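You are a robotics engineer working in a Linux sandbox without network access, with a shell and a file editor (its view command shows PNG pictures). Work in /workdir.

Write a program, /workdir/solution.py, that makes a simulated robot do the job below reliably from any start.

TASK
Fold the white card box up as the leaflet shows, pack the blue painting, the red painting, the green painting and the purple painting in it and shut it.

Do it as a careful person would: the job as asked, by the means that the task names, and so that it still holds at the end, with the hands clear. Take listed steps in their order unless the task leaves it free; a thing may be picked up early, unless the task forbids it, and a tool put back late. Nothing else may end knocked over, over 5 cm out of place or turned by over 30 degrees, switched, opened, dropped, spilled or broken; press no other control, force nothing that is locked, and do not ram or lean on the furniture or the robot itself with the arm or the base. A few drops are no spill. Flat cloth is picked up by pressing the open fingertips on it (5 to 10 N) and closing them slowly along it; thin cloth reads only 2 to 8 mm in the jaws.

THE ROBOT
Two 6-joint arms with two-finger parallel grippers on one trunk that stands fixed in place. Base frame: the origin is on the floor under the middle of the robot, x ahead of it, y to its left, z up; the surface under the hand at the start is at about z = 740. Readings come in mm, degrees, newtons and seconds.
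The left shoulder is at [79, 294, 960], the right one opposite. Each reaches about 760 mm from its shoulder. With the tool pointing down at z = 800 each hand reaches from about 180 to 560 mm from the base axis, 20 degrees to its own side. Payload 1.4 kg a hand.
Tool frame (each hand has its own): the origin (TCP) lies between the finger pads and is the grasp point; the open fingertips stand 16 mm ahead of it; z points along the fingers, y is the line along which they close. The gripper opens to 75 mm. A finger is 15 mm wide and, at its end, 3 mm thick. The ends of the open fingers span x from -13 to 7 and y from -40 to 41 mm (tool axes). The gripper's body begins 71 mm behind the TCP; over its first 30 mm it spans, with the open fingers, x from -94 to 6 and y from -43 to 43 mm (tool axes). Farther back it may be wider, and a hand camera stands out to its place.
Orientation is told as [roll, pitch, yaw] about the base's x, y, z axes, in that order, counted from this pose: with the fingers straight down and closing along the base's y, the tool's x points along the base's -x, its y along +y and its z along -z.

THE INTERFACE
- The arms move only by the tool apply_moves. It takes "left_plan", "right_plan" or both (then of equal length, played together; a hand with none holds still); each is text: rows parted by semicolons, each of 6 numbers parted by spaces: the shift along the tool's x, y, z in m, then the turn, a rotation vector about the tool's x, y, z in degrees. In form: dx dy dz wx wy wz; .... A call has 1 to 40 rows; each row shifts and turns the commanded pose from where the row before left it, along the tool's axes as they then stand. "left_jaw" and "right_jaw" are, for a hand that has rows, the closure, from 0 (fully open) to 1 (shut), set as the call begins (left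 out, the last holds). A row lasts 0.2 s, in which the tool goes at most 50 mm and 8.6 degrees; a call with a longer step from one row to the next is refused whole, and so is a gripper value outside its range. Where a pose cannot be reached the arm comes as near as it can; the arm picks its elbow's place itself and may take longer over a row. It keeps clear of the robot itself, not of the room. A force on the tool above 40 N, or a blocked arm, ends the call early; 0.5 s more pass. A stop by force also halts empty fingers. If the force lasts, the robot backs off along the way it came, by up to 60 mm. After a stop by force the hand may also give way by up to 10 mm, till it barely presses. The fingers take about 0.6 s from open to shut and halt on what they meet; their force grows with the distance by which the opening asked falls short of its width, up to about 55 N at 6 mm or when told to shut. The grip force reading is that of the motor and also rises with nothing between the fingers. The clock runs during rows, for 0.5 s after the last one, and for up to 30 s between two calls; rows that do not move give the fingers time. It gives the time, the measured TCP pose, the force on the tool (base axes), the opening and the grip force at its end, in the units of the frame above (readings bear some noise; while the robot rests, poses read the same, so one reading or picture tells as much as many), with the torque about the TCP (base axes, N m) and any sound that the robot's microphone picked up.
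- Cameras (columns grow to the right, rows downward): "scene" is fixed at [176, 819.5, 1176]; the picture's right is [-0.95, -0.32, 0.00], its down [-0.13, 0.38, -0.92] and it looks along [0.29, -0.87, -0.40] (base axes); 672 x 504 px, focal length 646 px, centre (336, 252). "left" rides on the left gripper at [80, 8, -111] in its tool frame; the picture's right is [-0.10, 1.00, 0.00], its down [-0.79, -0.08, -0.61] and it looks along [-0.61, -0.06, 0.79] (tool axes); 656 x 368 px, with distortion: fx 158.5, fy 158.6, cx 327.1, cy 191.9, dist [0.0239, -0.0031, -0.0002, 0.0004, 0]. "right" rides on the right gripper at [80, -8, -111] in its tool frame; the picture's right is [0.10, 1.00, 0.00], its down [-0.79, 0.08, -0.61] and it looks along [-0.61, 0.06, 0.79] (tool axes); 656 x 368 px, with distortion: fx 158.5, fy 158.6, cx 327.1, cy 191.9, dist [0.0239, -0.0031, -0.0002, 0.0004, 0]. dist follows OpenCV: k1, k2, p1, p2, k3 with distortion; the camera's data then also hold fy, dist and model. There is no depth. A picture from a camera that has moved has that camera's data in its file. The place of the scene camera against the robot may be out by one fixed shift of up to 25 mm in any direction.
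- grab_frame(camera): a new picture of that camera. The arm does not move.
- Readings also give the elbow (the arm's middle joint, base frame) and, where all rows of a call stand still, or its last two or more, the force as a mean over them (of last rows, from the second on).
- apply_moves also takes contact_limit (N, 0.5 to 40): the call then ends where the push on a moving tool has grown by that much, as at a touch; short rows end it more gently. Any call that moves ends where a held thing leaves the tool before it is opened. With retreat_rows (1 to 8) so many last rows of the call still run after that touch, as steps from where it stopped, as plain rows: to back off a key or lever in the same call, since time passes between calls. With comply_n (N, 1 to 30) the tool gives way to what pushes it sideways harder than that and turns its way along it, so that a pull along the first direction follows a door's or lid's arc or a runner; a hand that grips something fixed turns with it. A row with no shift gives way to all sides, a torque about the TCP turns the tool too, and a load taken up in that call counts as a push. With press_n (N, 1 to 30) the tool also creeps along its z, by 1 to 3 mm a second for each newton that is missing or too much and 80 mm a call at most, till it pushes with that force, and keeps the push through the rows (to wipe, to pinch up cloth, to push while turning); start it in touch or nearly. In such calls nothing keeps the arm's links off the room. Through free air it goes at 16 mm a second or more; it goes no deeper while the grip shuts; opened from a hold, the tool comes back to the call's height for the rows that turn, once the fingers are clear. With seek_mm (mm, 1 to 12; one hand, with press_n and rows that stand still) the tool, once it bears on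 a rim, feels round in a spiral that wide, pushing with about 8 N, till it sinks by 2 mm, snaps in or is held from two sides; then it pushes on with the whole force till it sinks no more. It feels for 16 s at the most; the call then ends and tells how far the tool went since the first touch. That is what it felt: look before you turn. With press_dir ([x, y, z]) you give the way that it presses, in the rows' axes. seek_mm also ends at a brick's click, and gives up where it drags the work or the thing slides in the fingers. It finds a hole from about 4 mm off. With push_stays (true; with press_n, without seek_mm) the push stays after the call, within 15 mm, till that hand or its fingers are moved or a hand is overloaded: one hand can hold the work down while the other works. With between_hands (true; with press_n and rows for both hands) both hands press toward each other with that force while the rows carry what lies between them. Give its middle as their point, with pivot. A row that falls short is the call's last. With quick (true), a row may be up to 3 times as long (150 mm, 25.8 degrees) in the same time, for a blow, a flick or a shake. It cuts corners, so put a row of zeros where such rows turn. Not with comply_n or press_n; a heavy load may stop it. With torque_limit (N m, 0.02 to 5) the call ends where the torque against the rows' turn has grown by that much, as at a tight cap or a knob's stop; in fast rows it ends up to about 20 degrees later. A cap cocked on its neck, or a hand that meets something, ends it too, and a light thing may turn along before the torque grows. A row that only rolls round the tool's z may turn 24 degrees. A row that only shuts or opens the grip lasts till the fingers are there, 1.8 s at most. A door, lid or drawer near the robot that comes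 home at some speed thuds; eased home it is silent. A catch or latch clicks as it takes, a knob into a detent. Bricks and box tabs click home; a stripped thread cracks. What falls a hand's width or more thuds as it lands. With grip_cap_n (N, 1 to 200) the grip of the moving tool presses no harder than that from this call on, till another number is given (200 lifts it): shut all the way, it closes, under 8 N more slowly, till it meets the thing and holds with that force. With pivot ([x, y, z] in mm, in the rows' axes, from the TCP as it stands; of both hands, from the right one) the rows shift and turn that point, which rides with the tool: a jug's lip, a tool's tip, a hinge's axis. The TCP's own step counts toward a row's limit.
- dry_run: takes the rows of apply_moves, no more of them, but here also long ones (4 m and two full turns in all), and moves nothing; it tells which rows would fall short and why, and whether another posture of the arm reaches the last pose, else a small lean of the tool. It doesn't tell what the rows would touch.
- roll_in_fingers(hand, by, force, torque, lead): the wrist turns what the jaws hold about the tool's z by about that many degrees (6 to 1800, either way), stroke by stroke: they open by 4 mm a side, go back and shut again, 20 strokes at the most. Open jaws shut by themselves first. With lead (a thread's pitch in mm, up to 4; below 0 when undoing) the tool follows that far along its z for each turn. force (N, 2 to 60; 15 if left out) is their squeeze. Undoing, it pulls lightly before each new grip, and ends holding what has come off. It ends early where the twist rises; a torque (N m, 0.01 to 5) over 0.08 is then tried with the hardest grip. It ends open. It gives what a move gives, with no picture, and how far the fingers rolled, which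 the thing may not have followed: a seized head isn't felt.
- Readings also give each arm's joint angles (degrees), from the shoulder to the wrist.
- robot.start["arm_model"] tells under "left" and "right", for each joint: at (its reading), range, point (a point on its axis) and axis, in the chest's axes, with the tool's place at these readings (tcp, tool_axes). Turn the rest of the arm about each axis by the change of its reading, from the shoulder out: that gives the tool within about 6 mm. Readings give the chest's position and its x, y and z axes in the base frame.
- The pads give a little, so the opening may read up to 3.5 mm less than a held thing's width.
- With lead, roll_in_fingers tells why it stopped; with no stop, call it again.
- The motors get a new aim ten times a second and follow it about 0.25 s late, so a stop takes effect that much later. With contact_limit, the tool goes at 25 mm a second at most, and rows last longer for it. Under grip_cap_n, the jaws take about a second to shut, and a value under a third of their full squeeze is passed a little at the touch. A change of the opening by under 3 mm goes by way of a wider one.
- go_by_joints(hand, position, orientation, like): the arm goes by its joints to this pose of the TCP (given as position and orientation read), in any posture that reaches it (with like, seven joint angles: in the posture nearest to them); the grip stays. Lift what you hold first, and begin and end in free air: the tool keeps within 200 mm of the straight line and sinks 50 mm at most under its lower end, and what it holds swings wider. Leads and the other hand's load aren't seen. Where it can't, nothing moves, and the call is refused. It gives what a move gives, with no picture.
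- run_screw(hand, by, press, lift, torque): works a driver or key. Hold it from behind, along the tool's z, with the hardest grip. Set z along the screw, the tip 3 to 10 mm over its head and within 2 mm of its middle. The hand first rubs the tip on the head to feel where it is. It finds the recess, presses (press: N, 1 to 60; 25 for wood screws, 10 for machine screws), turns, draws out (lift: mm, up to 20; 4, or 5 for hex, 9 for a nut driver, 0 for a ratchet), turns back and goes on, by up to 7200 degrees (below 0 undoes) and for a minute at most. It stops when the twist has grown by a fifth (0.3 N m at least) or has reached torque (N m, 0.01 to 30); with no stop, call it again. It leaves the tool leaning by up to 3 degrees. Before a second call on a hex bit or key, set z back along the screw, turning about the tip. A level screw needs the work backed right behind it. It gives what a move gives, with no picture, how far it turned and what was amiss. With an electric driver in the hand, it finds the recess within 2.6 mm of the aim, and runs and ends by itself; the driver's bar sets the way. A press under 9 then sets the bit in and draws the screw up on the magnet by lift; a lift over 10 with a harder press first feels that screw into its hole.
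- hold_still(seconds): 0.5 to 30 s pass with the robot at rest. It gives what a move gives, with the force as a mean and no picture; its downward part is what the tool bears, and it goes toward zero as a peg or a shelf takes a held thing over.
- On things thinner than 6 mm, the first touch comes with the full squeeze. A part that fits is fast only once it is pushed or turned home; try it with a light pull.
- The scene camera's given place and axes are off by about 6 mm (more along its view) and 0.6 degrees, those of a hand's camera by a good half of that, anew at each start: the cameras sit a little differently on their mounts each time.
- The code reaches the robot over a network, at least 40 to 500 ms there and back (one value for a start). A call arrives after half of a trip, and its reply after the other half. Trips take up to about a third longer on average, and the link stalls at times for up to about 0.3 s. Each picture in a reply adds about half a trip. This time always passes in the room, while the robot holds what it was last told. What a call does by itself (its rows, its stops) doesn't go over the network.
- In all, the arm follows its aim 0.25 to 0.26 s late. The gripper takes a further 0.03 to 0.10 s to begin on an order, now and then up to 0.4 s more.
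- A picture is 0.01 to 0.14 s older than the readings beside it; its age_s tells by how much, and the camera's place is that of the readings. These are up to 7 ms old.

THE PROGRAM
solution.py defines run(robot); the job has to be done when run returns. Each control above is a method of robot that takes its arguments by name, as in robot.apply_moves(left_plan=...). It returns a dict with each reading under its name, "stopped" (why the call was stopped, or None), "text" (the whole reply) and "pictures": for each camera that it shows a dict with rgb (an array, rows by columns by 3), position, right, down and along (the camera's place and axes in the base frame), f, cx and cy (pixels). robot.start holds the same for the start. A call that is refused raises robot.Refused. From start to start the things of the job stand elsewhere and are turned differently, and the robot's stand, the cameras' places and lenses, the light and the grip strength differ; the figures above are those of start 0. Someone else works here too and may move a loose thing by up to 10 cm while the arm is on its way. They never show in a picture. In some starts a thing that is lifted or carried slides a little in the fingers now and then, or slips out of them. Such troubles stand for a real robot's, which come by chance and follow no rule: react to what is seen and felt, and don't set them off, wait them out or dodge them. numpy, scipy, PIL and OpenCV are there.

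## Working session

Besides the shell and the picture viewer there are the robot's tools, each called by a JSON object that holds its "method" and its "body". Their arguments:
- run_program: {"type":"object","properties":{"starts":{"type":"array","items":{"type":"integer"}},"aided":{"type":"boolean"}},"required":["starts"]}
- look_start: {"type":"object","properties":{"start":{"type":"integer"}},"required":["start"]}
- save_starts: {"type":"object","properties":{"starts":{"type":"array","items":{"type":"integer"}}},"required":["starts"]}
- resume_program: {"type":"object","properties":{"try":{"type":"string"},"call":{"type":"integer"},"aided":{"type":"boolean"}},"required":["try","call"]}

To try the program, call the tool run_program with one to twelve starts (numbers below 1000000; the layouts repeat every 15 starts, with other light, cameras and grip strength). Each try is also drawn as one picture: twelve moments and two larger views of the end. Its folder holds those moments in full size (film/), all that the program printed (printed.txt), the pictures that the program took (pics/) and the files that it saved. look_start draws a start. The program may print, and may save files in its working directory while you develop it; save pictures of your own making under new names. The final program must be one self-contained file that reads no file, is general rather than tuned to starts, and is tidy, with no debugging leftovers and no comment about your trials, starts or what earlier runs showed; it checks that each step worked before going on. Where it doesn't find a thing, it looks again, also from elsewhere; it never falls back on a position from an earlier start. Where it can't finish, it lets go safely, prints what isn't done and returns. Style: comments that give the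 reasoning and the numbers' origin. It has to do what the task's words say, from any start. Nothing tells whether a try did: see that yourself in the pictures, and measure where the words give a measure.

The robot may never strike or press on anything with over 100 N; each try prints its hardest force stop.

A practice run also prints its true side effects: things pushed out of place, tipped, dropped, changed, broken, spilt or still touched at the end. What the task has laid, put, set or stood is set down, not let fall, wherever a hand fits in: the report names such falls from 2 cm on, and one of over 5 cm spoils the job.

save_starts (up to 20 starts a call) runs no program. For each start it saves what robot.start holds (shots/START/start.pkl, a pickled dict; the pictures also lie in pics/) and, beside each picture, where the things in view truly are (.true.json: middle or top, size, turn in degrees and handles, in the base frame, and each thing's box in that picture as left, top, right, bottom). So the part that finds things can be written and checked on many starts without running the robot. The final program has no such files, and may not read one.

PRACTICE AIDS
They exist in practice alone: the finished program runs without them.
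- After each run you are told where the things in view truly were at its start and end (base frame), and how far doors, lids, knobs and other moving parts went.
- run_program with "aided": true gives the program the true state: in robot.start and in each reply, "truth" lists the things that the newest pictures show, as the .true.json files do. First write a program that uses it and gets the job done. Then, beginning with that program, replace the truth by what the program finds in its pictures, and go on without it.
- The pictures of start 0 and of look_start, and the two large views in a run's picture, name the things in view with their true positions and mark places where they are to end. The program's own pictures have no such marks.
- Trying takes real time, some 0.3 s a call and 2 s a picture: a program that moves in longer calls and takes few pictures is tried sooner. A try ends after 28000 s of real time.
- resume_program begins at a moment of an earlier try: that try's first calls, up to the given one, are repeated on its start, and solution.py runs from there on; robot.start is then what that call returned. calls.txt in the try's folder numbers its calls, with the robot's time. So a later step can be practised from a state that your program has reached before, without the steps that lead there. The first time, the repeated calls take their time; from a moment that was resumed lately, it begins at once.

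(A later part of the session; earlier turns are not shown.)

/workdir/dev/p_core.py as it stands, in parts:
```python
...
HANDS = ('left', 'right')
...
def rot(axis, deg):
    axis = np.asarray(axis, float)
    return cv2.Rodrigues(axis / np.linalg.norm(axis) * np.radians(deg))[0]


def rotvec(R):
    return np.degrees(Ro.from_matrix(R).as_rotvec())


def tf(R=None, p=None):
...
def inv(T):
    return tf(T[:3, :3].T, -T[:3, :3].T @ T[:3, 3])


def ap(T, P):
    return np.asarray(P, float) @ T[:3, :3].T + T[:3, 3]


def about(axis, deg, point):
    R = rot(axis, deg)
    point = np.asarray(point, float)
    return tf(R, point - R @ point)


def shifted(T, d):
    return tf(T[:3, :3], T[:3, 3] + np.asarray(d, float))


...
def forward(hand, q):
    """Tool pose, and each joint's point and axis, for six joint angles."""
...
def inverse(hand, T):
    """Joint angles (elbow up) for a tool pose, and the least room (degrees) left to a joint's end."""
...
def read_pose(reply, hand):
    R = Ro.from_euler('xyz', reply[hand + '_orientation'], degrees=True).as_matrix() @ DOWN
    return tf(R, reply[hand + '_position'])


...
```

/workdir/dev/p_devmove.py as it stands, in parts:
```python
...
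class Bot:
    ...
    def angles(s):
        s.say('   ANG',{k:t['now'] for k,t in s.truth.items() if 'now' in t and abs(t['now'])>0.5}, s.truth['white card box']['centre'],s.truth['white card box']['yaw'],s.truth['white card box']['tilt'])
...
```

```bash
cd /workdir; cat > dev/p_see.py <<'E'


# ---------------------------------------------------------------- the box

CARD = 3.0


def _panels():
    """name: (parent, point on the crease, axis that folds it up, outline, which outline edges are cut)."""
    def both(half, cuts):
        return half + [(-x, y) for x, y in half[::-1]], cuts
    table = {
        'floor': (None, None, None, *both([(91.5, -69), (91.5, 69)], '0000')),
        'front': ('floor', (0, -69), -X, *both([(93.2, -112.2), (93.2, -75), (91.5, -69)], '100010')),
        'top': ('front', (0, -112.2), -X, *both([(89, -118.7), (89, -112.2)], '0000')),
        'inner': ('top', (0, -118.7), -X, *both([(32, -160.3), (35, -163.2), (66.5, -163.2), (69, -160.3), (86, -160.3), (89, -118.7)], '010110110101')),
        'back': ('floor', (0, 69), X, *both([(91.5, 69), (91.5, 112.3)], '1010')),
        'lid': ('back', (0, 112.3), X, *both([(87, 112.3), (87, 240)], '0000')),
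        'flap': ('lid', (0, 240), X, *both([(82.5, 240), (70.6, 275.7)], '1110')),
    }
    right = {
        'side': ('floor', (91.5, 0), -Y, [(91.5, -65.7), (134.6, -65.7), (134.6, 65.7), (91.5, 65.7)], '0100'),
        'ear': ('side', (0, -65.7), -X, [(94.8, -122), (122.7, -122), (132.7, -101.7), (132.7, -65.7), (94.8, -65.7)], '11101'),
        'heel': ('side', (0, 65.7), X, [(94.8, 65.7), (132.7, 65.7), (132.7, 96.4), (122.7, 116.6), (94.8, 116.6)], '01111'),
        'wing': ('lid', (87, 0), -Y, [(87, 118.5), (94, 119.5), (98.5, 122.2), (110.4, 135.2), (122.2, 157), (122.2, 220.6), (87, 234.4)], '0011110'),
    }
    for name, (parent, point, axis, outline, cuts) in right.items():
        table[name + 'R'] = (parent + 'R' * (parent == 'side'), point, axis, outline, cuts)
        table[name + 'L'] = (parent + 'L' * (parent == 'side'), (-point[0], point[1]), axis * [1, -1, 1],
                             [(-x, y) for x, y in outline[::-1]], cuts[-2::-1] + cuts[-1])
    return table


PANELS = _panels()
NAMES = list(PANELS)
CREASES = NAMES[1:]
SLOTS = [[(s * 50.3 - 18.3, -64.9), (s * 50.3 - 18.3, -60.3), (s * 50.3 + 18.3, -60.3), (s * 50.3 + 18.3, -64.9)] for s in (1, -1)]


def _edge_samples(step=5.0):
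    rows = []
    loops = [(k, PANELS[n][3], PANELS[n][4]) for k, n in enumerate(NAMES)] + [(0, slot, '1111') for slot in SLOTS]
    for k, outline, cuts in loops:
        for a, b, cut in zip(np.array(outline, float), np.roll(outline, -1, 0), cuts):
            length = np.linalg.norm(b - a)
            if cut == '1':
                n = max(1, int((length - 4) / step))
                d = (b - a) / length
                rows += [(k, *(a + b) / 2 + d * step * (i - (n - 1) / 2), *d) for i in range(n)]
    rows = np.array(rows)
    return rows[:, 0].astype(int), rows[:, 1:3], rows[:, 3:5]


EDGE_PANEL, EDGE_POINT, EDGE_ALONG = _edge_samples()


def frames(angles):
    """For each panel the move that takes its flat coordinates to its folded place in the floor's frame."""
    out = {'floor': np.eye(4)}
    for name in CREASES:
        parent, point, axis = PANELS[name][:3]
        out[name] = out[parent] @ about(axis, angles.get(name, 0.0), [*point, CARD / 2])
    return out


def inside(outline, P):
    """Which of the points P (n x 2) lie in the polygon."""
    a = np.array(outline, float)[:, None]
    b = np.roll(a, -1, 0)
    crosses = (a[..., 1] > P[:, 1]) != (b[..., 1] > P[:, 1])
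    x = a[..., 0] + (P[:, 1] - a[..., 1]) * (b[..., 0] - a[..., 0]) / (b[..., 1] - a[..., 1] + 1e-9)
    return (crosses & (P[:, 0] < x)).sum(0) % 2 == 1


# ---------------------------------------------------------------- pictures

class View:
    """One picture with its lens and the best known pose of its camera."""

    def __init__(self, picture):
        self.rgb = np.asarray(picture['rgb'])
        axes = np.array([picture['right'], picture['down'], picture['along']], float).T
        self.given = tf(Ro.from_matrix(axes).as_matrix(), picture['position'])
        self.pose = self.given
        self.f = np.array([picture['f'], picture.get('fy', picture['f'])], float)
        self.centre = np.array([picture['cx'], picture['cy']], float)
        self.dist = np.array(picture.get('dist', np.zeros(5)), float)
        self.blue = cv2.GaussianBlur(self.rgb[..., 2].astype(np.float32), (0, 0), 0.6)
        self.level = float(np.percentile(self.blue, 97))
        black = (self.rgb.max(2) < max(45, 0.3 * self.level)).astype(np.uint8)
        self.black = cv2.dilate(cv2.morphologyEx(black, cv2.MORPH_OPEN, np.ones((9, 9), np.uint8)), np.ones((5, 5), np.uint8))

    def pixels(self, Pc):
        z = np.maximum(Pc[..., 2], 1e-3)
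        x, y = np.clip(Pc[..., 0] / z, -4, 4), np.clip(Pc[..., 1] / z, -4, 4)
        k1, k2, p1, p2, k3 = self.dist
        r = np.minimum(x * x + y * y, 7.0)
        g = 1 + r * (k1 + r * (k2 + r * k3))
        return np.stack([x * g + 2 * p1 * x * y + p2 * (r + 2 * x * x), y * g + p1 * (r + 2 * y * y) + 2 * p2 * x * y], -1) * self.f + self.centre

    def project(self, P):
        return self.pixels(ap(inv(self.pose), P))

    def rays(self, uv):
        K = np.array([[self.f[0], 0, self.centre[0]], [0, self.f[1], self.centre[1]], [0, 0, 1]])
        xy = cv2.undistortPoints(np.asarray(uv, float).reshape(-1, 1, 2), K, self.dist).reshape(-1, 2)
        return np.c_[xy, np.ones(len(xy))]

    def sample(self, image, uv, outside=np.nan):
        uv = uv.astype(np.float32)
        return cv2.remap(image, uv[..., 0], uv[..., 1], cv2.INTER_LINEAR, borderMode=cv2.BORDER_CONSTANT, borderValue=(outside,) * 3)


def edge_points(C, angles, which=None):
    """Samples on the cut edges, each on the face that looks at the camera C (in the floor's frame)."""
    F = np.array(list(frames(angles).values()))
    if which is None:
        eye = np.einsum('kji,kj->ki', F[:, :3, :3], C[:3, 3] - F[:, :3, 3])
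        which = (np.arange(len(EDGE_PANEL)), np.where(eye[EDGE_PANEL, 2] > CARD / 2, CARD, 0.0))
    index, face = which
    G = F[EDGE_PANEL[index]]
    return np.einsum('kij,kj->ki', G[:, :3, :3], np.c_[EDGE_POINT[index], face]) + G[:, :3, 3], G, which


def visible_edges(view, C, angles, only=None):
    """Pixel, outward normal in the picture and identity of every edge sample that no other panel hides."""
    P, G, (index, face) = edge_points(C, angles)
    eye, to_camera = C[:3, 3], inv(C)
    Pc = ap(to_camera, P)
    sight = (eye - P) / np.linalg.norm(eye - P, axis=1)[:, None]
    ok = (Pc[:, 2] > 20) & (np.hypot(Pc[:, 0], Pc[:, 1]) < 2.5 * Pc[:, 2]) & (np.abs((sight * G[:, :3, 2]).sum(1)) > 0.1)
    if only is not None:
        ok &= np.isin(EDGE_PANEL, [NAMES.index(n) for n in only])
    for k, (name, F) in enumerate(frames(angles).items()):
        e, Q = ap(inv(F), eye), ap(inv(F), P)
        for level in (0.0, CARD):
            t = (level - Q[:, 2]) / (e[2] - Q[:, 2] + 1e-9)
            test = np.flatnonzero(ok & (t > 1e-3) & (t < 1) & (EDGE_PANEL != k))
            if len(test):
                ok[test] &= ~inside(PANELS[name][3], (Q[test] + t[test, None] * (e - Q[test]))[:, :2])
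    P, G, index, face = P[ok], G[ok], index[ok], face[ok]
    along = np.einsum('kij,kj->ki', G[:, :3, :2], EDGE_ALONG[index])
    out = np.einsum('kij,kj->ki', G[:, :3, :2], EDGE_ALONG[index][:, ::-1] * [1, -1])
    uv = view.pixels(ap(to_camera, P))
    tangent = view.pixels(ap(to_camera, P + 0.1 * along)) - uv
    normal = tangent[:, ::-1] * [1, -1] / (np.linalg.norm(tangent, axis=1)[:, None] + 1e-12)
    normal *= np.sign(((view.pixels(ap(to_camera, P + 0.1 * out)) - uv) * normal).sum(1))[:, None]
    free = view.sample(view.black, uv[None], 1)[0] == 0 if len(uv) else np.zeros(0, bool)
    return uv[free], normal[free], (index[free], face[free])


def edge_steps(view, uv, normal, reach):
    """The fall in brightness across each sample, at half-pixel offsets out to `reach`."""
    s = np.arange(-reach - 1, reach + 1.01, 0.5)
    points = uv[:, None] + s[None, :, None] * normal[:, None]
    v = view.sample(view.blue, points)
    v[view.sample(view.black, points, 1) > 0] = np.nan
    return s[2:-2], np.nan_to_num((v[:, :-4] - v[:, 4:]) / (v[:, :-4] + 0.25 * view.level))


def nudge(C, x):
    """The pose turned about its own origin by x[:3] degrees and shifted by x[3:6] mm."""
    return tf(cv2.Rodrigues(np.radians(x[:3]))[0] @ C[:3, :3], C[:3, 3] + x[3:6])


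def fit_edges(view, C, angles, spread, loose=None, reaches=(8, 5, 3, 2, 2)):
    """Refines the camera's pose C in the floor's frame, and the creases named in `loose`.

    `spread` is the 6 x 6 covariance of C's error; `loose` gives each free crease's spread in degrees.
    Returns pose, angles, the share of samples that found their edge, and the covariance of all.
    """
    loose = loose or {}
    x = np.zeros(6 + len(loose))
    prior = np.diag(np.r_[np.zeros(6), [1 / s ** 2 for s in loose.values()]])
    prior[:6, :6] = np.linalg.inv(spread)

    def state(x):
        return nudge(C, x), {**angles, **{n: angles.get(n, 0.0) + d for n, d in zip(loose, x[6:])}}
    H, hits = prior, np.zeros(0, bool)
    index = np.zeros(0, int)
    for reach in reaches:
        uv, normal, (index, face) = visible_edges(view, *state(x))
        hits = np.zeros(len(index), bool)
        if len(uv) < 8:
            break
        s, step = edge_steps(view, uv, normal, reach)
        k = np.clip((np.minimum(step, 0.35) * (1 - 0.5 * (s / reach) ** 2) + 0.2 * step).argmax(1), 1, len(s) - 2)
        i = np.arange(len(k))
        k = np.clip(k + np.sign(step[i, k + 1] - step[i, k - 1]).astype(int) * (np.maximum(step[i, k + 1], step[i, k - 1]) > step[i, k]), 1, len(s) - 2)
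        a, b, c = step[i, k - 1], step[i, k], step[i, k + 1]
        found = uv + (s[k] + 0.25 * np.clip((a - c) / (a - 2 * b + c - 1e-9), -2, 2))[:, None] * normal
        ok = b > 0.08
        if ok.sum() < 8:
            break
        which = (index[ok], face[ok])

        def miss(x):
            pose, now = state(x)
            return ((view.pixels(ap(inv(pose), edge_points(pose, now, which)[0])) - found[ok]) * normal[ok]).sum(1)
        r = miss(x)
        J = np.array([(miss(x + 0.01 * e) - r) / 0.01 for e in np.eye(len(x))]).T
        dx = np.zeros(len(x))
        for _ in range(6):
            w = 1 / (1 + ((r + J @ dx) / (reach / 4)) ** 2) ** 2 / 0.6 ** 2
            H = J.T @ (J * w[:, None]) + prior
            dx = -np.linalg.solve(H, J.T @ (w * r) + prior @ x)
        x = x + dx
        hits[ok] = np.abs(r + J @ dx) < 1.0
    support = {n: (int(hits[EDGE_PANEL[index] == k].sum()), int((EDGE_PANEL[index] == k).sum())) for k, n in enumerate(NAMES)}
    return (*state(x), support, np.linalg.inv(H))


def fingertips(view, mount):
    """The pixel of each open finger's point, found as the apex of its dark outline against the card."""
    tips = []
    for guess in view.pixels(ap(inv(mount), TIP_MARKS)):
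        u, v = np.meshgrid(np.arange(-13, 13, 0.125), np.arange(-13, 16, 0.125))
        patch = view.sample(view.blue, np.stack([u, v], -1) + guess)
        dark, light = np.percentile(patch, [4, 70])
        if light - dark < 0.3 * view.level:
            return None
        count, labels, stats, _ = cv2.connectedComponentsWithStats((patch < dark + 0.45 * (light - dark)).astype(np.uint8))
        rows, cols = np.nonzero(labels == 1 + stats[1:, cv2.CC_STAT_AREA].argmax())
        top = rows < rows.min() + 12
        if rows.min() == 0 or np.ptp(cols[top]) > 48:
            return None
        tips.append(guess + [u[0, 0] + cols[top].mean() / 8, v[0, 0] + rows.min() / 8])
    return np.array(tips)


TIP_MARKS = np.array([[6.0, -38.7, 15.0], [6.0, 38.7, 15.0]])
E
cat > dev/lib.py <<'E'
import sys,pickle,glob,json
for _p in ['p_core.py','p_see.py']: exec(open('/workdir/dev/'+_p).read())
np.set_printoptions(precision=2,suppress=True,linewidth=200)
def overlay(view,C,angles,sc=2):
    im=cv2.resize(view.rgb,None,fx=sc,fy=sc,interpolation=cv2.INTER_CUBIC)
    uv,n,_=visible_edges(view,C,angles)
    for u in uv: cv2.circle(im,(int((u[0]+.5)*sc),int((u[1]+.5)*sc)),1,(255,0,0),-1)
    return im[...,::-1].copy()
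E
cat > /tmp/c3.py <<'E'
exec(open('/workdir/dev/lib.py').read())
from scipy.optimize import least_squares
OUT={}
for run in ['006_start13','006_start14']:
  D=[pickle.load(open(f,'rb')) for f in sorted(glob.glob(f'runs/{run}/snap*'))]
  b=D[0]['truth']['white card box']; B=tf(rot(Z,b['yaw']),[*b['centre'][:2],740])
  for h in HANDS:
    DD=[d for d in D if d['cam']==h]; tips=[]
    for d in DD:
        d['v']=View(d['pic']); d['M']=inv(read_pose(d['r'],h))@d['v'].given; t=fingertips(d['v'],d['M']); d['q']=inverse(h,read_pose(d['r'],h))[0]
        if t is not None: tips.append(t.ravel())
    tips=np.array(tips); print(run,h,len(tips),np.median(tips,0),tips.std(0),np.median(np.abs(tips-np.median(tips,0)),0),'M',np.std([d['M'][:3,3] for d in DD],0))
    M=DD[0]['M'].copy(); ry=DD[0]['v'].rays(np.median(tips,0).reshape(2,2))@M[:3,:3].T
    A=np.vstack([np.eye(3)-np.outer(r,r)/(r@r) for r in ry]); c=np.linalg.lstsq(A,np.concatenate([(np.eye(3)-np.outer(r,r)/(r@r))@t for r,t in zip(ry,TIP_MARKS)]),rcond=None)[0]
    print('  mount',M[:3,3],c); M[:3,3]=c
    x=np.zeros(9); pred=lambda x,d: shifted(forward(h,d['q']+x[:6])[0],x[6:9])@M
    for it in range(3):
        for d in DD:
            d['C'],_,s,d['cov']=fit_edges(d['v'],inv(B)@pred(x,d),{},np.diag([3,3,3,10,10,10.])**2,reaches=(20,14,10,6,4,2,2) if it==0 else (8,5,3,2,2)); s=np.sum(list(s.values()),0); d['ok']=s[0]>0.7*s[1] and s[0]>40; d['s']=s
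        G=[d for d in DD if d['ok']]
        f=lambda x:np.concatenate([x*0.05]+[np.r_[(B@d['C']@inv(M))[:3,3]-(pred(x,d)@inv(M))[:3,3],3*rotvec((B@d['C'])[:3,:3]@pred(x,d)[:3,:3].T)] for d in G])
        r=least_squares(f,x,loss='soft_l1'); x=r.x
    print('  ',len(G),x,r.fun[9:].reshape(-1,6).std(0)/[1,1,1,3,3,3], 'fit sd',np.median([np.sqrt(np.diag(d['cov'])) for d in G],0))
    OUT[run,h]=[dict(q=d['q'],dir=d['tag'],T=B@d['C']@inv(M),cov=d['cov']) for d in G]
pickle.dump(OUT,open('/tmp/cal.pkl','wb'))
E
time python3 /tmp/c3.py
```

```text
006_start13 left 31 [287.67 171.92 375.   163.7 ] [0.04 0.05 0.06 0.1 ] [0.02 0.03 0.04 0.06] M [0.4  0.32 0.28]
  mount [  80.88    7.72 -110.5 ] [  75.04    3.81 -108.93]
   36 [ 0.24  0.06  1.55  0.96  0.43 -3.25 11.4  -0.79  5.08] [1.17 1.4  1.53 0.24 0.26 0.22] fit sd [0.06 0.11 0.04 0.38 0.32 0.24]
006_start13 right 26 [285.51 166.83 368.09 174.13] [3.31 2.24 3.32 1.21] [0.03 0.06 0.02 0.08] M [0.45 0.64 0.23]
  mount [  79.42   -7.56 -111.02] [  80.67   -7.72 -114.25]
   36 [ 0.13 -0.31  0.7  -2.16  1.3   1.29 -7.76  1.84  2.8 ] [1.17 1.46 0.66 0.18 0.19 0.18] fit sd [0.06 0.1  0.05 0.4  0.29 0.24]
006_start14 left 29 [287.56 175.94 371.69 168.38] [1.75 1.35 1.16 0.69] [0.04 0.04 0.04 0.07] M [0.29 0.35 0.31]
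  mount [  80.45    8.84 -110.47] [  80.39    5.76 -111.23]
   36 [ -1.18  -0.06   1.44  -3.37  -1.42   1.44 -10.86  -1.31   7.49] [1.06 1.18 1.06 0.22 0.2  0.21] fit sd [0.07 0.11 0.05 0.39 0.31 0.31]
006_start14 right 32 [279.52 171.19 361.62 177.81] [2.14 2.61 3.59 1.53] [0.02 0.15 0.02 0.05] M [0.64 0.33 0.28]
  mount [  79.7    -8.21 -111.46] [  85.     -2.18 -112.97]
   36 [ 0.01  0.12  0.93  0.88 -0.85  1.85  9.44 -4.93  2.34] [1.12 1.4  1.02 0.34 0.22 0.21] fit sd [0.06 0.11 0.05 0.45 0.32 0.22]
real	0m13.099s
user	0m12.927s
sys	0m0.293s
```

```bash
cd /workdir; cat > /tmp/c4.py <<'E'
exec(open('/workdir/dev/lib.py').read())
from scipy.optimize import least_squares
OUT=pickle.load(open('/tmp/cal.pkl','rb'))
def grav(h,q):
    T,P,A=forward(h,q); ms=[(1.5,(P[1]+P[2])/2,1),(1.0,(P[2]+P[3])/2,2),(0.45,(P[3]+P[4])/2,3),(0.4,P[4],4),(0.8,ap(T,[-35,0,-90]),5)]
    return np.array([sum(A[j]@np.cross(c-P[j],-9.81*m*Z) for m,c,k in ms if k>=j)/1000 for j in range(6)])
for key,G in OUT.items():
    h=key[1]; print(key)
    for d in G: d['g']=grav(h,d['q'])
    gm=np.mean([d['g'] for d in G],0)
    for name,feats in [('base',[]),('tool',[]),('dir',[lambda d:d['dir']]),('grav',[lambda d:d['g']-gm]),('sgrav',[lambda d:np.tanh(d['g']/0.1)]),('gain',[lambda d:(d['q']-[30,50,70,40,90,0])/57]),('grav+dir+gain',[lambda d:d['g']-gm,lambda d:d['dir'],lambda d:(d['q']-[30,50,70,40,90,0])/57])]:
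        def f(x):
            r=[x*0.05,x[9:15]*(100 if name=='base' else 0.3),x[15:]*0.3]
            for d in G:
                q=d['q']+x[:6]+sum(x[15+6*i:21+6*i]*ft(d) for i,ft in enumerate(feats))
                T=shifted(forward(h,q)[0]@nudge(np.eye(4),x[9:15]),x[6:9]); r.append(np.r_[d['T'][:3,3]-T[:3,3],3*rotvec(d['T'][:3,:3]@T[:3,:3].T)])
            return np.concatenate(r)
        r=least_squares(f,np.zeros(15+6*len(feats)),max_nfev=6)
        print('  %-8s'%name[:8],r.fun[-6*len(G):].reshape(-1,6).std(0)/[1,1,1,3,3,3],r.x[9:15] if name=='tool' else r.x[15:])
E
time python3 /tmp/c4.py
```

```text
('006_start13', 'left')
  base     [1.16 1.38 1.49 0.23 0.26 0.21] []
  tool     [0.88 1.11 1.27 0.23 0.21 0.21] [-0.32  0.    0.5   1.21 -0.55 -2.66]
  dir      [0.62 0.78 1.27 0.23 0.18 0.16] [-0.15 -0.01  0.02 -0.06 -0.03 -0.01]
  grav     [0.69 1.01 1.27 0.2  0.14 0.21] [0.   0.07 0.17 0.6  0.4  0.61]
  sgrav    [0.77 1.11 1.27 0.2  0.12 0.21] [-0.    0.01  0.01  0.21  0.06  0.19]
  gain     [0.79 0.91 1.29 0.21 0.13 0.21] [-0.19  0.01 -0.57 -0.85 -0.15 -0.02]
  grav+dir [0.43 0.58 1.24 0.19 0.12 0.16] [ 0.    0.19 -0.12  0.87 -0.46 -0.82 -0.14 -0.01  0.04 -0.01 -0.03 -0.01 -0.14 -1.18 -0.35  0.15 -0.46  0.02]
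('006_start13', 'right')
  base     [1.17 1.46 0.65 0.18 0.19 0.18] []
  tool     [0.64 0.84 0.54 0.14 0.15 0.17] [-0.17  0.01 -0.1   1.31  0.17 -3.4 ]
  dir      [0.39 0.44 0.41 0.13 0.14 0.11] [-0.13 -0.05 -0.03 -0.05 -0.06 -0.04]
  grav     [0.6  0.79 0.52 0.1  0.08 0.16] [0.   0.04 0.03 0.42 0.94 0.65]
  sgrav    [0.65 0.82 0.51 0.09 0.09 0.16] [-0.   -0.    0.01  0.16  0.15  0.13]
  gain     [0.64 0.73 0.5  0.09 0.09 0.14] [-0.31 -0.09 -0.32 -0.52 -0.52  0.  ]
  grav+dir [0.33 0.37 0.35 0.08 0.08 0.08] [-0.    0.02  0.02  0.62 -0.5   0.3  -0.12 -0.05 -0.01 -0.02 -0.04 -0.04 -0.1   0.01 -0.02  0.21 -0.8   0.04]
('006_start14', 'left')
  base     [1.05 1.17 1.04 0.22 0.19 0.21] []
  tool     [0.77 0.74 0.82 0.23 0.18 0.2 ] [-0.19  0.    0.2   1.04 -0.31 -3.12]
  dir      [0.59 0.4  0.82 0.22 0.17 0.15] [-0.12 -0.01 -0.04 -0.05 -0.04 -0.02]
  grav     [0.64 0.68 0.78 0.17 0.11 0.19] [-0.    0.07  0.13  0.57  0.69 -0.8 ]
  sgrav    [0.73 0.8  0.82 0.17 0.11 0.19] [ 0.    0.    0.02  0.15  0.12 -0.06]
  gain     [0.69 0.63 0.8  0.18 0.11 0.18] [-0.14  0.38 -0.33 -0.8  -0.37  0.01]
  grav+dir [0.38 0.33 0.81 0.14 0.09 0.12] [ 0.    0.04  0.23  0.2  -2.   -0.57 -0.12 -0.01 -0.01  0.01 -0.03 -0.04 -0.01  0.12  0.01 -0.37 -1.51  0.07]
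('006_start14', 'right')
  base     [1.12 1.39 1.01 0.33 0.22 0.2 ] []
  tool     [0.87 0.95 1.02 0.21 0.17 0.2 ] [-0.3   0.1  -0.09  1.1   0.19 -2.8 ]
  dir      [0.75 0.66 0.95 0.19 0.16 0.13] [-0.12 -0.06 -0.03 -0.03 -0.04 -0.04]
  grav     [0.81 0.92 1.02 0.18 0.09 0.19] [0.   0.02 0.06 0.5  0.8  1.  ]
  sgrav    [0.83 0.89 1.03 0.18 0.09 0.19] [0.   0.01 0.01 0.22 0.11 0.2 ]
  gain     [0.87 0.9  1.02 0.17 0.1  0.19] [-0.1  -0.   -0.29 -0.63 -0.43  0.  ]
  grav+dir [0.64 0.62 0.94 0.16 0.08 0.12] [ 0.   -0.07  0.23  0.58 -1.26  1.14 -0.12 -0.06 -0.01 -0.   -0.02 -0.05 -0.03  0.66  0.26  0.32 -1.19  0.05]
real	0m14.979s
user	0m17.194s
sys	0m0.040s
```

```bash
cd /workdir; cat > /tmp/c5.py <<'E'
exec(open('/tmp/c4.py').read().split('for key,G')[0])
for key,G in OUT.items():
    h=key[1]; print(key)
    for d in G: d['g']=grav(h,d['q'])
    def f(x):
        r=[x*0.05]
        for d in G:
            q=d['q']+x[:6]-d['dir']*[.125,.03,.02,.03,.04,.03]+d['g']*[0,.04,.1,.4,.5,.5]+np.tanh(d['g']/.1)*[0,0,0,.06,.06,.06]
            T=shifted(forward(h,q)[0]@tf(None,[1.1,0,-3]),x[6:9]); r.append(np.r_[d['T'][:3,3]-T[:3,3],3*rotvec(d['T'][:3,:3]@T[:3,:3].T)])
        return np.concatenate(r)
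    r=least_squares(f,np.zeros(9),loss='soft_l1'); R=r.fun[9:].reshape(-1,6); print(r.x,R.std(0))
    print(np.round(R[:,2],1))
    for k in np.argsort(-np.abs(R[:,2]))[:4]: print('   ',k,R[k],G[k]['q'],G[k]['g'],G[k]['T'][:3,3])
E
python3 /tmp/c5.py
```

```text
('006_start13', 'left')
[ 0.31 -0.51  0.04  2.05  0.38 -3.15 11.28 -0.16 -2.29] [0.47 0.87 1.53 0.61 0.6  0.45]
[-1.5 -2.1 -0.7 -0.2  2.   0.8 -3.2  0.6 -4.2 -2.4  1.3  0.2  0.5 -0.1  2.   1.1  0.2  0.5  1.1  1.4 -0.4 -0.3 -1.1 -1.7 -0.7  1.3  1.3  0.5  1.   2.  -0.  -2.8 -2.1  1.  -0.9 -1.6]
    8 [ 0.91  1.96 -4.19  1.68 -1.12 -0.49] [ 68.63  57.17  63.61  51.16 110.37 -54.52] [ 0.   12.67  5.27  0.18 -0.26  0.02] [ 331.58 -110.4   805.7 ]
    6 [ 0.05  1.67 -3.18  0.39 -0.95  0.56] [ 60.65  55.6   65.13  68.76  99.11 -71.16] [ 0.   12.06  4.8  -0.29 -0.16 -0.01] [336.3  -31.18 807.17]
    31 [ 1.43  0.66 -2.79  1.48 -1.28 -1.1 ] [ 58.6   45.57  89.68  14.11 113.05 -18.53] [ 0.   11.57  5.28  0.75 -0.22  0.03] [392.87 -74.2  794.45]
    9 [-0.35  0.57 -2.45  1.43 -0.94 -0.29] [51.98 44.07 82.52 45.89 87.58  0.58] [ 0.   11.17  5.05  0.14  0.03 -0.  ] [318.29 -26.92 804.99]
('006_start13', 'right')
[ 0.08 -0.94 -0.3  -1.69  1.31  1.26 -7.2   2.09 -2.6 ] [0.45 0.37 0.43 0.43 0.27 0.29]
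[ 0.1  0.1  0.8  0.1  0.2  0.5  0.7  0.1 -0.  -0.  -0.7 -1.   0.2 -0.6 -0.4 -1.3 -0.2 -0.  -0.2  0.2  0.1 -0.3 -0.3 -0.1 -0.1 -0.2  0.3  0.3  0.1  0.4  0.5 -0.5 -0.1  0.2  0.1  0.5]
    15 [-0.18 -0.46 -1.28 -0.75 -0.46 -0.36] [ 67.93  42.05  88.38  36.15 113.3  -62.65] [ 0.   10.98  5.08  0.33 -0.29  0.03] [319.43  83.56 836.54]
    11 [-0.26 -0.97 -1.   -0.42  0.23 -0.08] [ 55.74  51.51  70.75  63.33 110.31  12.43] [ 0.   11.71  4.82 -0.22 -0.19  0.03] [321.86  10.5  816.63]
    2 [ 0.35  0.43  0.76  0.01 -0.35 -0.09] [21.13 37.61 88.91 36.33 75.21 32.38] [ 0.   10.7   5.32  0.42  0.18 -0.03] [450.07 -75.84 845.37]
    10 [-0.37 -0.43 -0.68 -0.63  0.13 -0.07] [ 55.32  49.78  71.57  62.6  109.73  13.  ] [ 0.   11.62  4.89 -0.18 -0.19  0.02] [325.14  11.45 824.87]
('006_start14', 'left')
[ -1.14  -0.66   0.25  -2.54  -1.43   1.48 -10.5   -1.19   1.12] [0.42 0.56 0.97 0.52 0.45 0.41]
[-0.7 -0.7 -1.3 -0.1  0.1 -0.5  1.1 -2.2  1.1 -2.6 -1.6 -0.1  1.   0.7  0.2  0.9 -0.   0.2  1.4  0.4  1.1  0.1 -0.5 -0.3  0.2 -0.5 -0.2  1.3  1.   0.2 -1.9  0.   0.4  0.7 -0.5 -0.9]
    9 [ 0.26  0.66 -2.58  0.76 -0.73 -0.01] [ 67.01  55.56  66.95  48.86 110.05 -56.41] [ 0.   12.5   5.24  0.2  -0.26  0.02] [ 329.66 -110.92  806.57]
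    7 [-1.2   0.77 -2.21  0.31 -0.59  0.29] [ 60.1   51.54  70.55  65.76  99.28 -71.9 ] [ 0.   11.7   4.81 -0.24 -0.16 -0.01] [324.14 -32.9  814.94]
    30 [-0.19  1.1  -1.92 -0.01  0.14  0.86] [ 59.87  51.64  61.33  77.71 111.16  91.69] [ 0.   11.86  4.95 -0.3  -0.15  0.01] [289.83 -70.67 840.39]
    10 [-0.25  0.12 -1.56  1.22 -0.38 -0.02] [51.33 42.65 84.9  44.86 87.39 -0.07] [ 0.   10.98  5.01  0.15  0.03 -0.  ] [309.55 -34.09 809.39]
('006_start14', 'right')
[ 0.02 -0.6  -0.01  1.36 -0.83  1.87 10.05 -4.74 -3.58] [0.82 0.58 0.9  0.97 0.36 0.4 ]
[ 0.4  0.2 -0.2  0.6  1.4  0.8  1.   2.  -0.6  0.1 -0.3  0.5 -1.2 -0.5 -0.1  0.3 -2.4 -2.2 -0.5  0.   0.4  0.4 -0.7 -0.4 -0.5 -0.6 -1.3  0.8 -0.1  0.6  0.4  1.1 -1.4 -0.1  0.3  0.1]
    16 [ 0.16 -0.85 -2.4  -1.97 -0.55 -0.63] [ 70.25  43.44  86.18  38.46 113.65 -60.02] [ 0.   11.13  5.07  0.29 -0.29  0.03] [312.04  75.29 823.63]
    17 [-0.22 -0.19 -2.15 -2.04 -0.48 -0.33] [ 70.7   42.16  86.51  38.2  114.61 -60.37] [ 0.   11.05  5.14  0.32 -0.3   0.03] [310.09  79.82 834.14]
    7 [ 0.12  0.6   1.99  0.27 -0.41 -0.37] [ 18.76  36.63 101.85  26.42  71.37  83.89] [ 0.   10.03  4.78  0.4   0.25 -0.02] [445.03 -74.06 817.9 ]
    32 [-0.07  0.2  -1.42 -2.11 -0.26 -0.06] [ 63.25  20.81 120.95  10.55 104.54 -65.39] [ 0.    8.04  4.91  0.72 -0.19  0.04] [315.24   8.35 836.31]
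```

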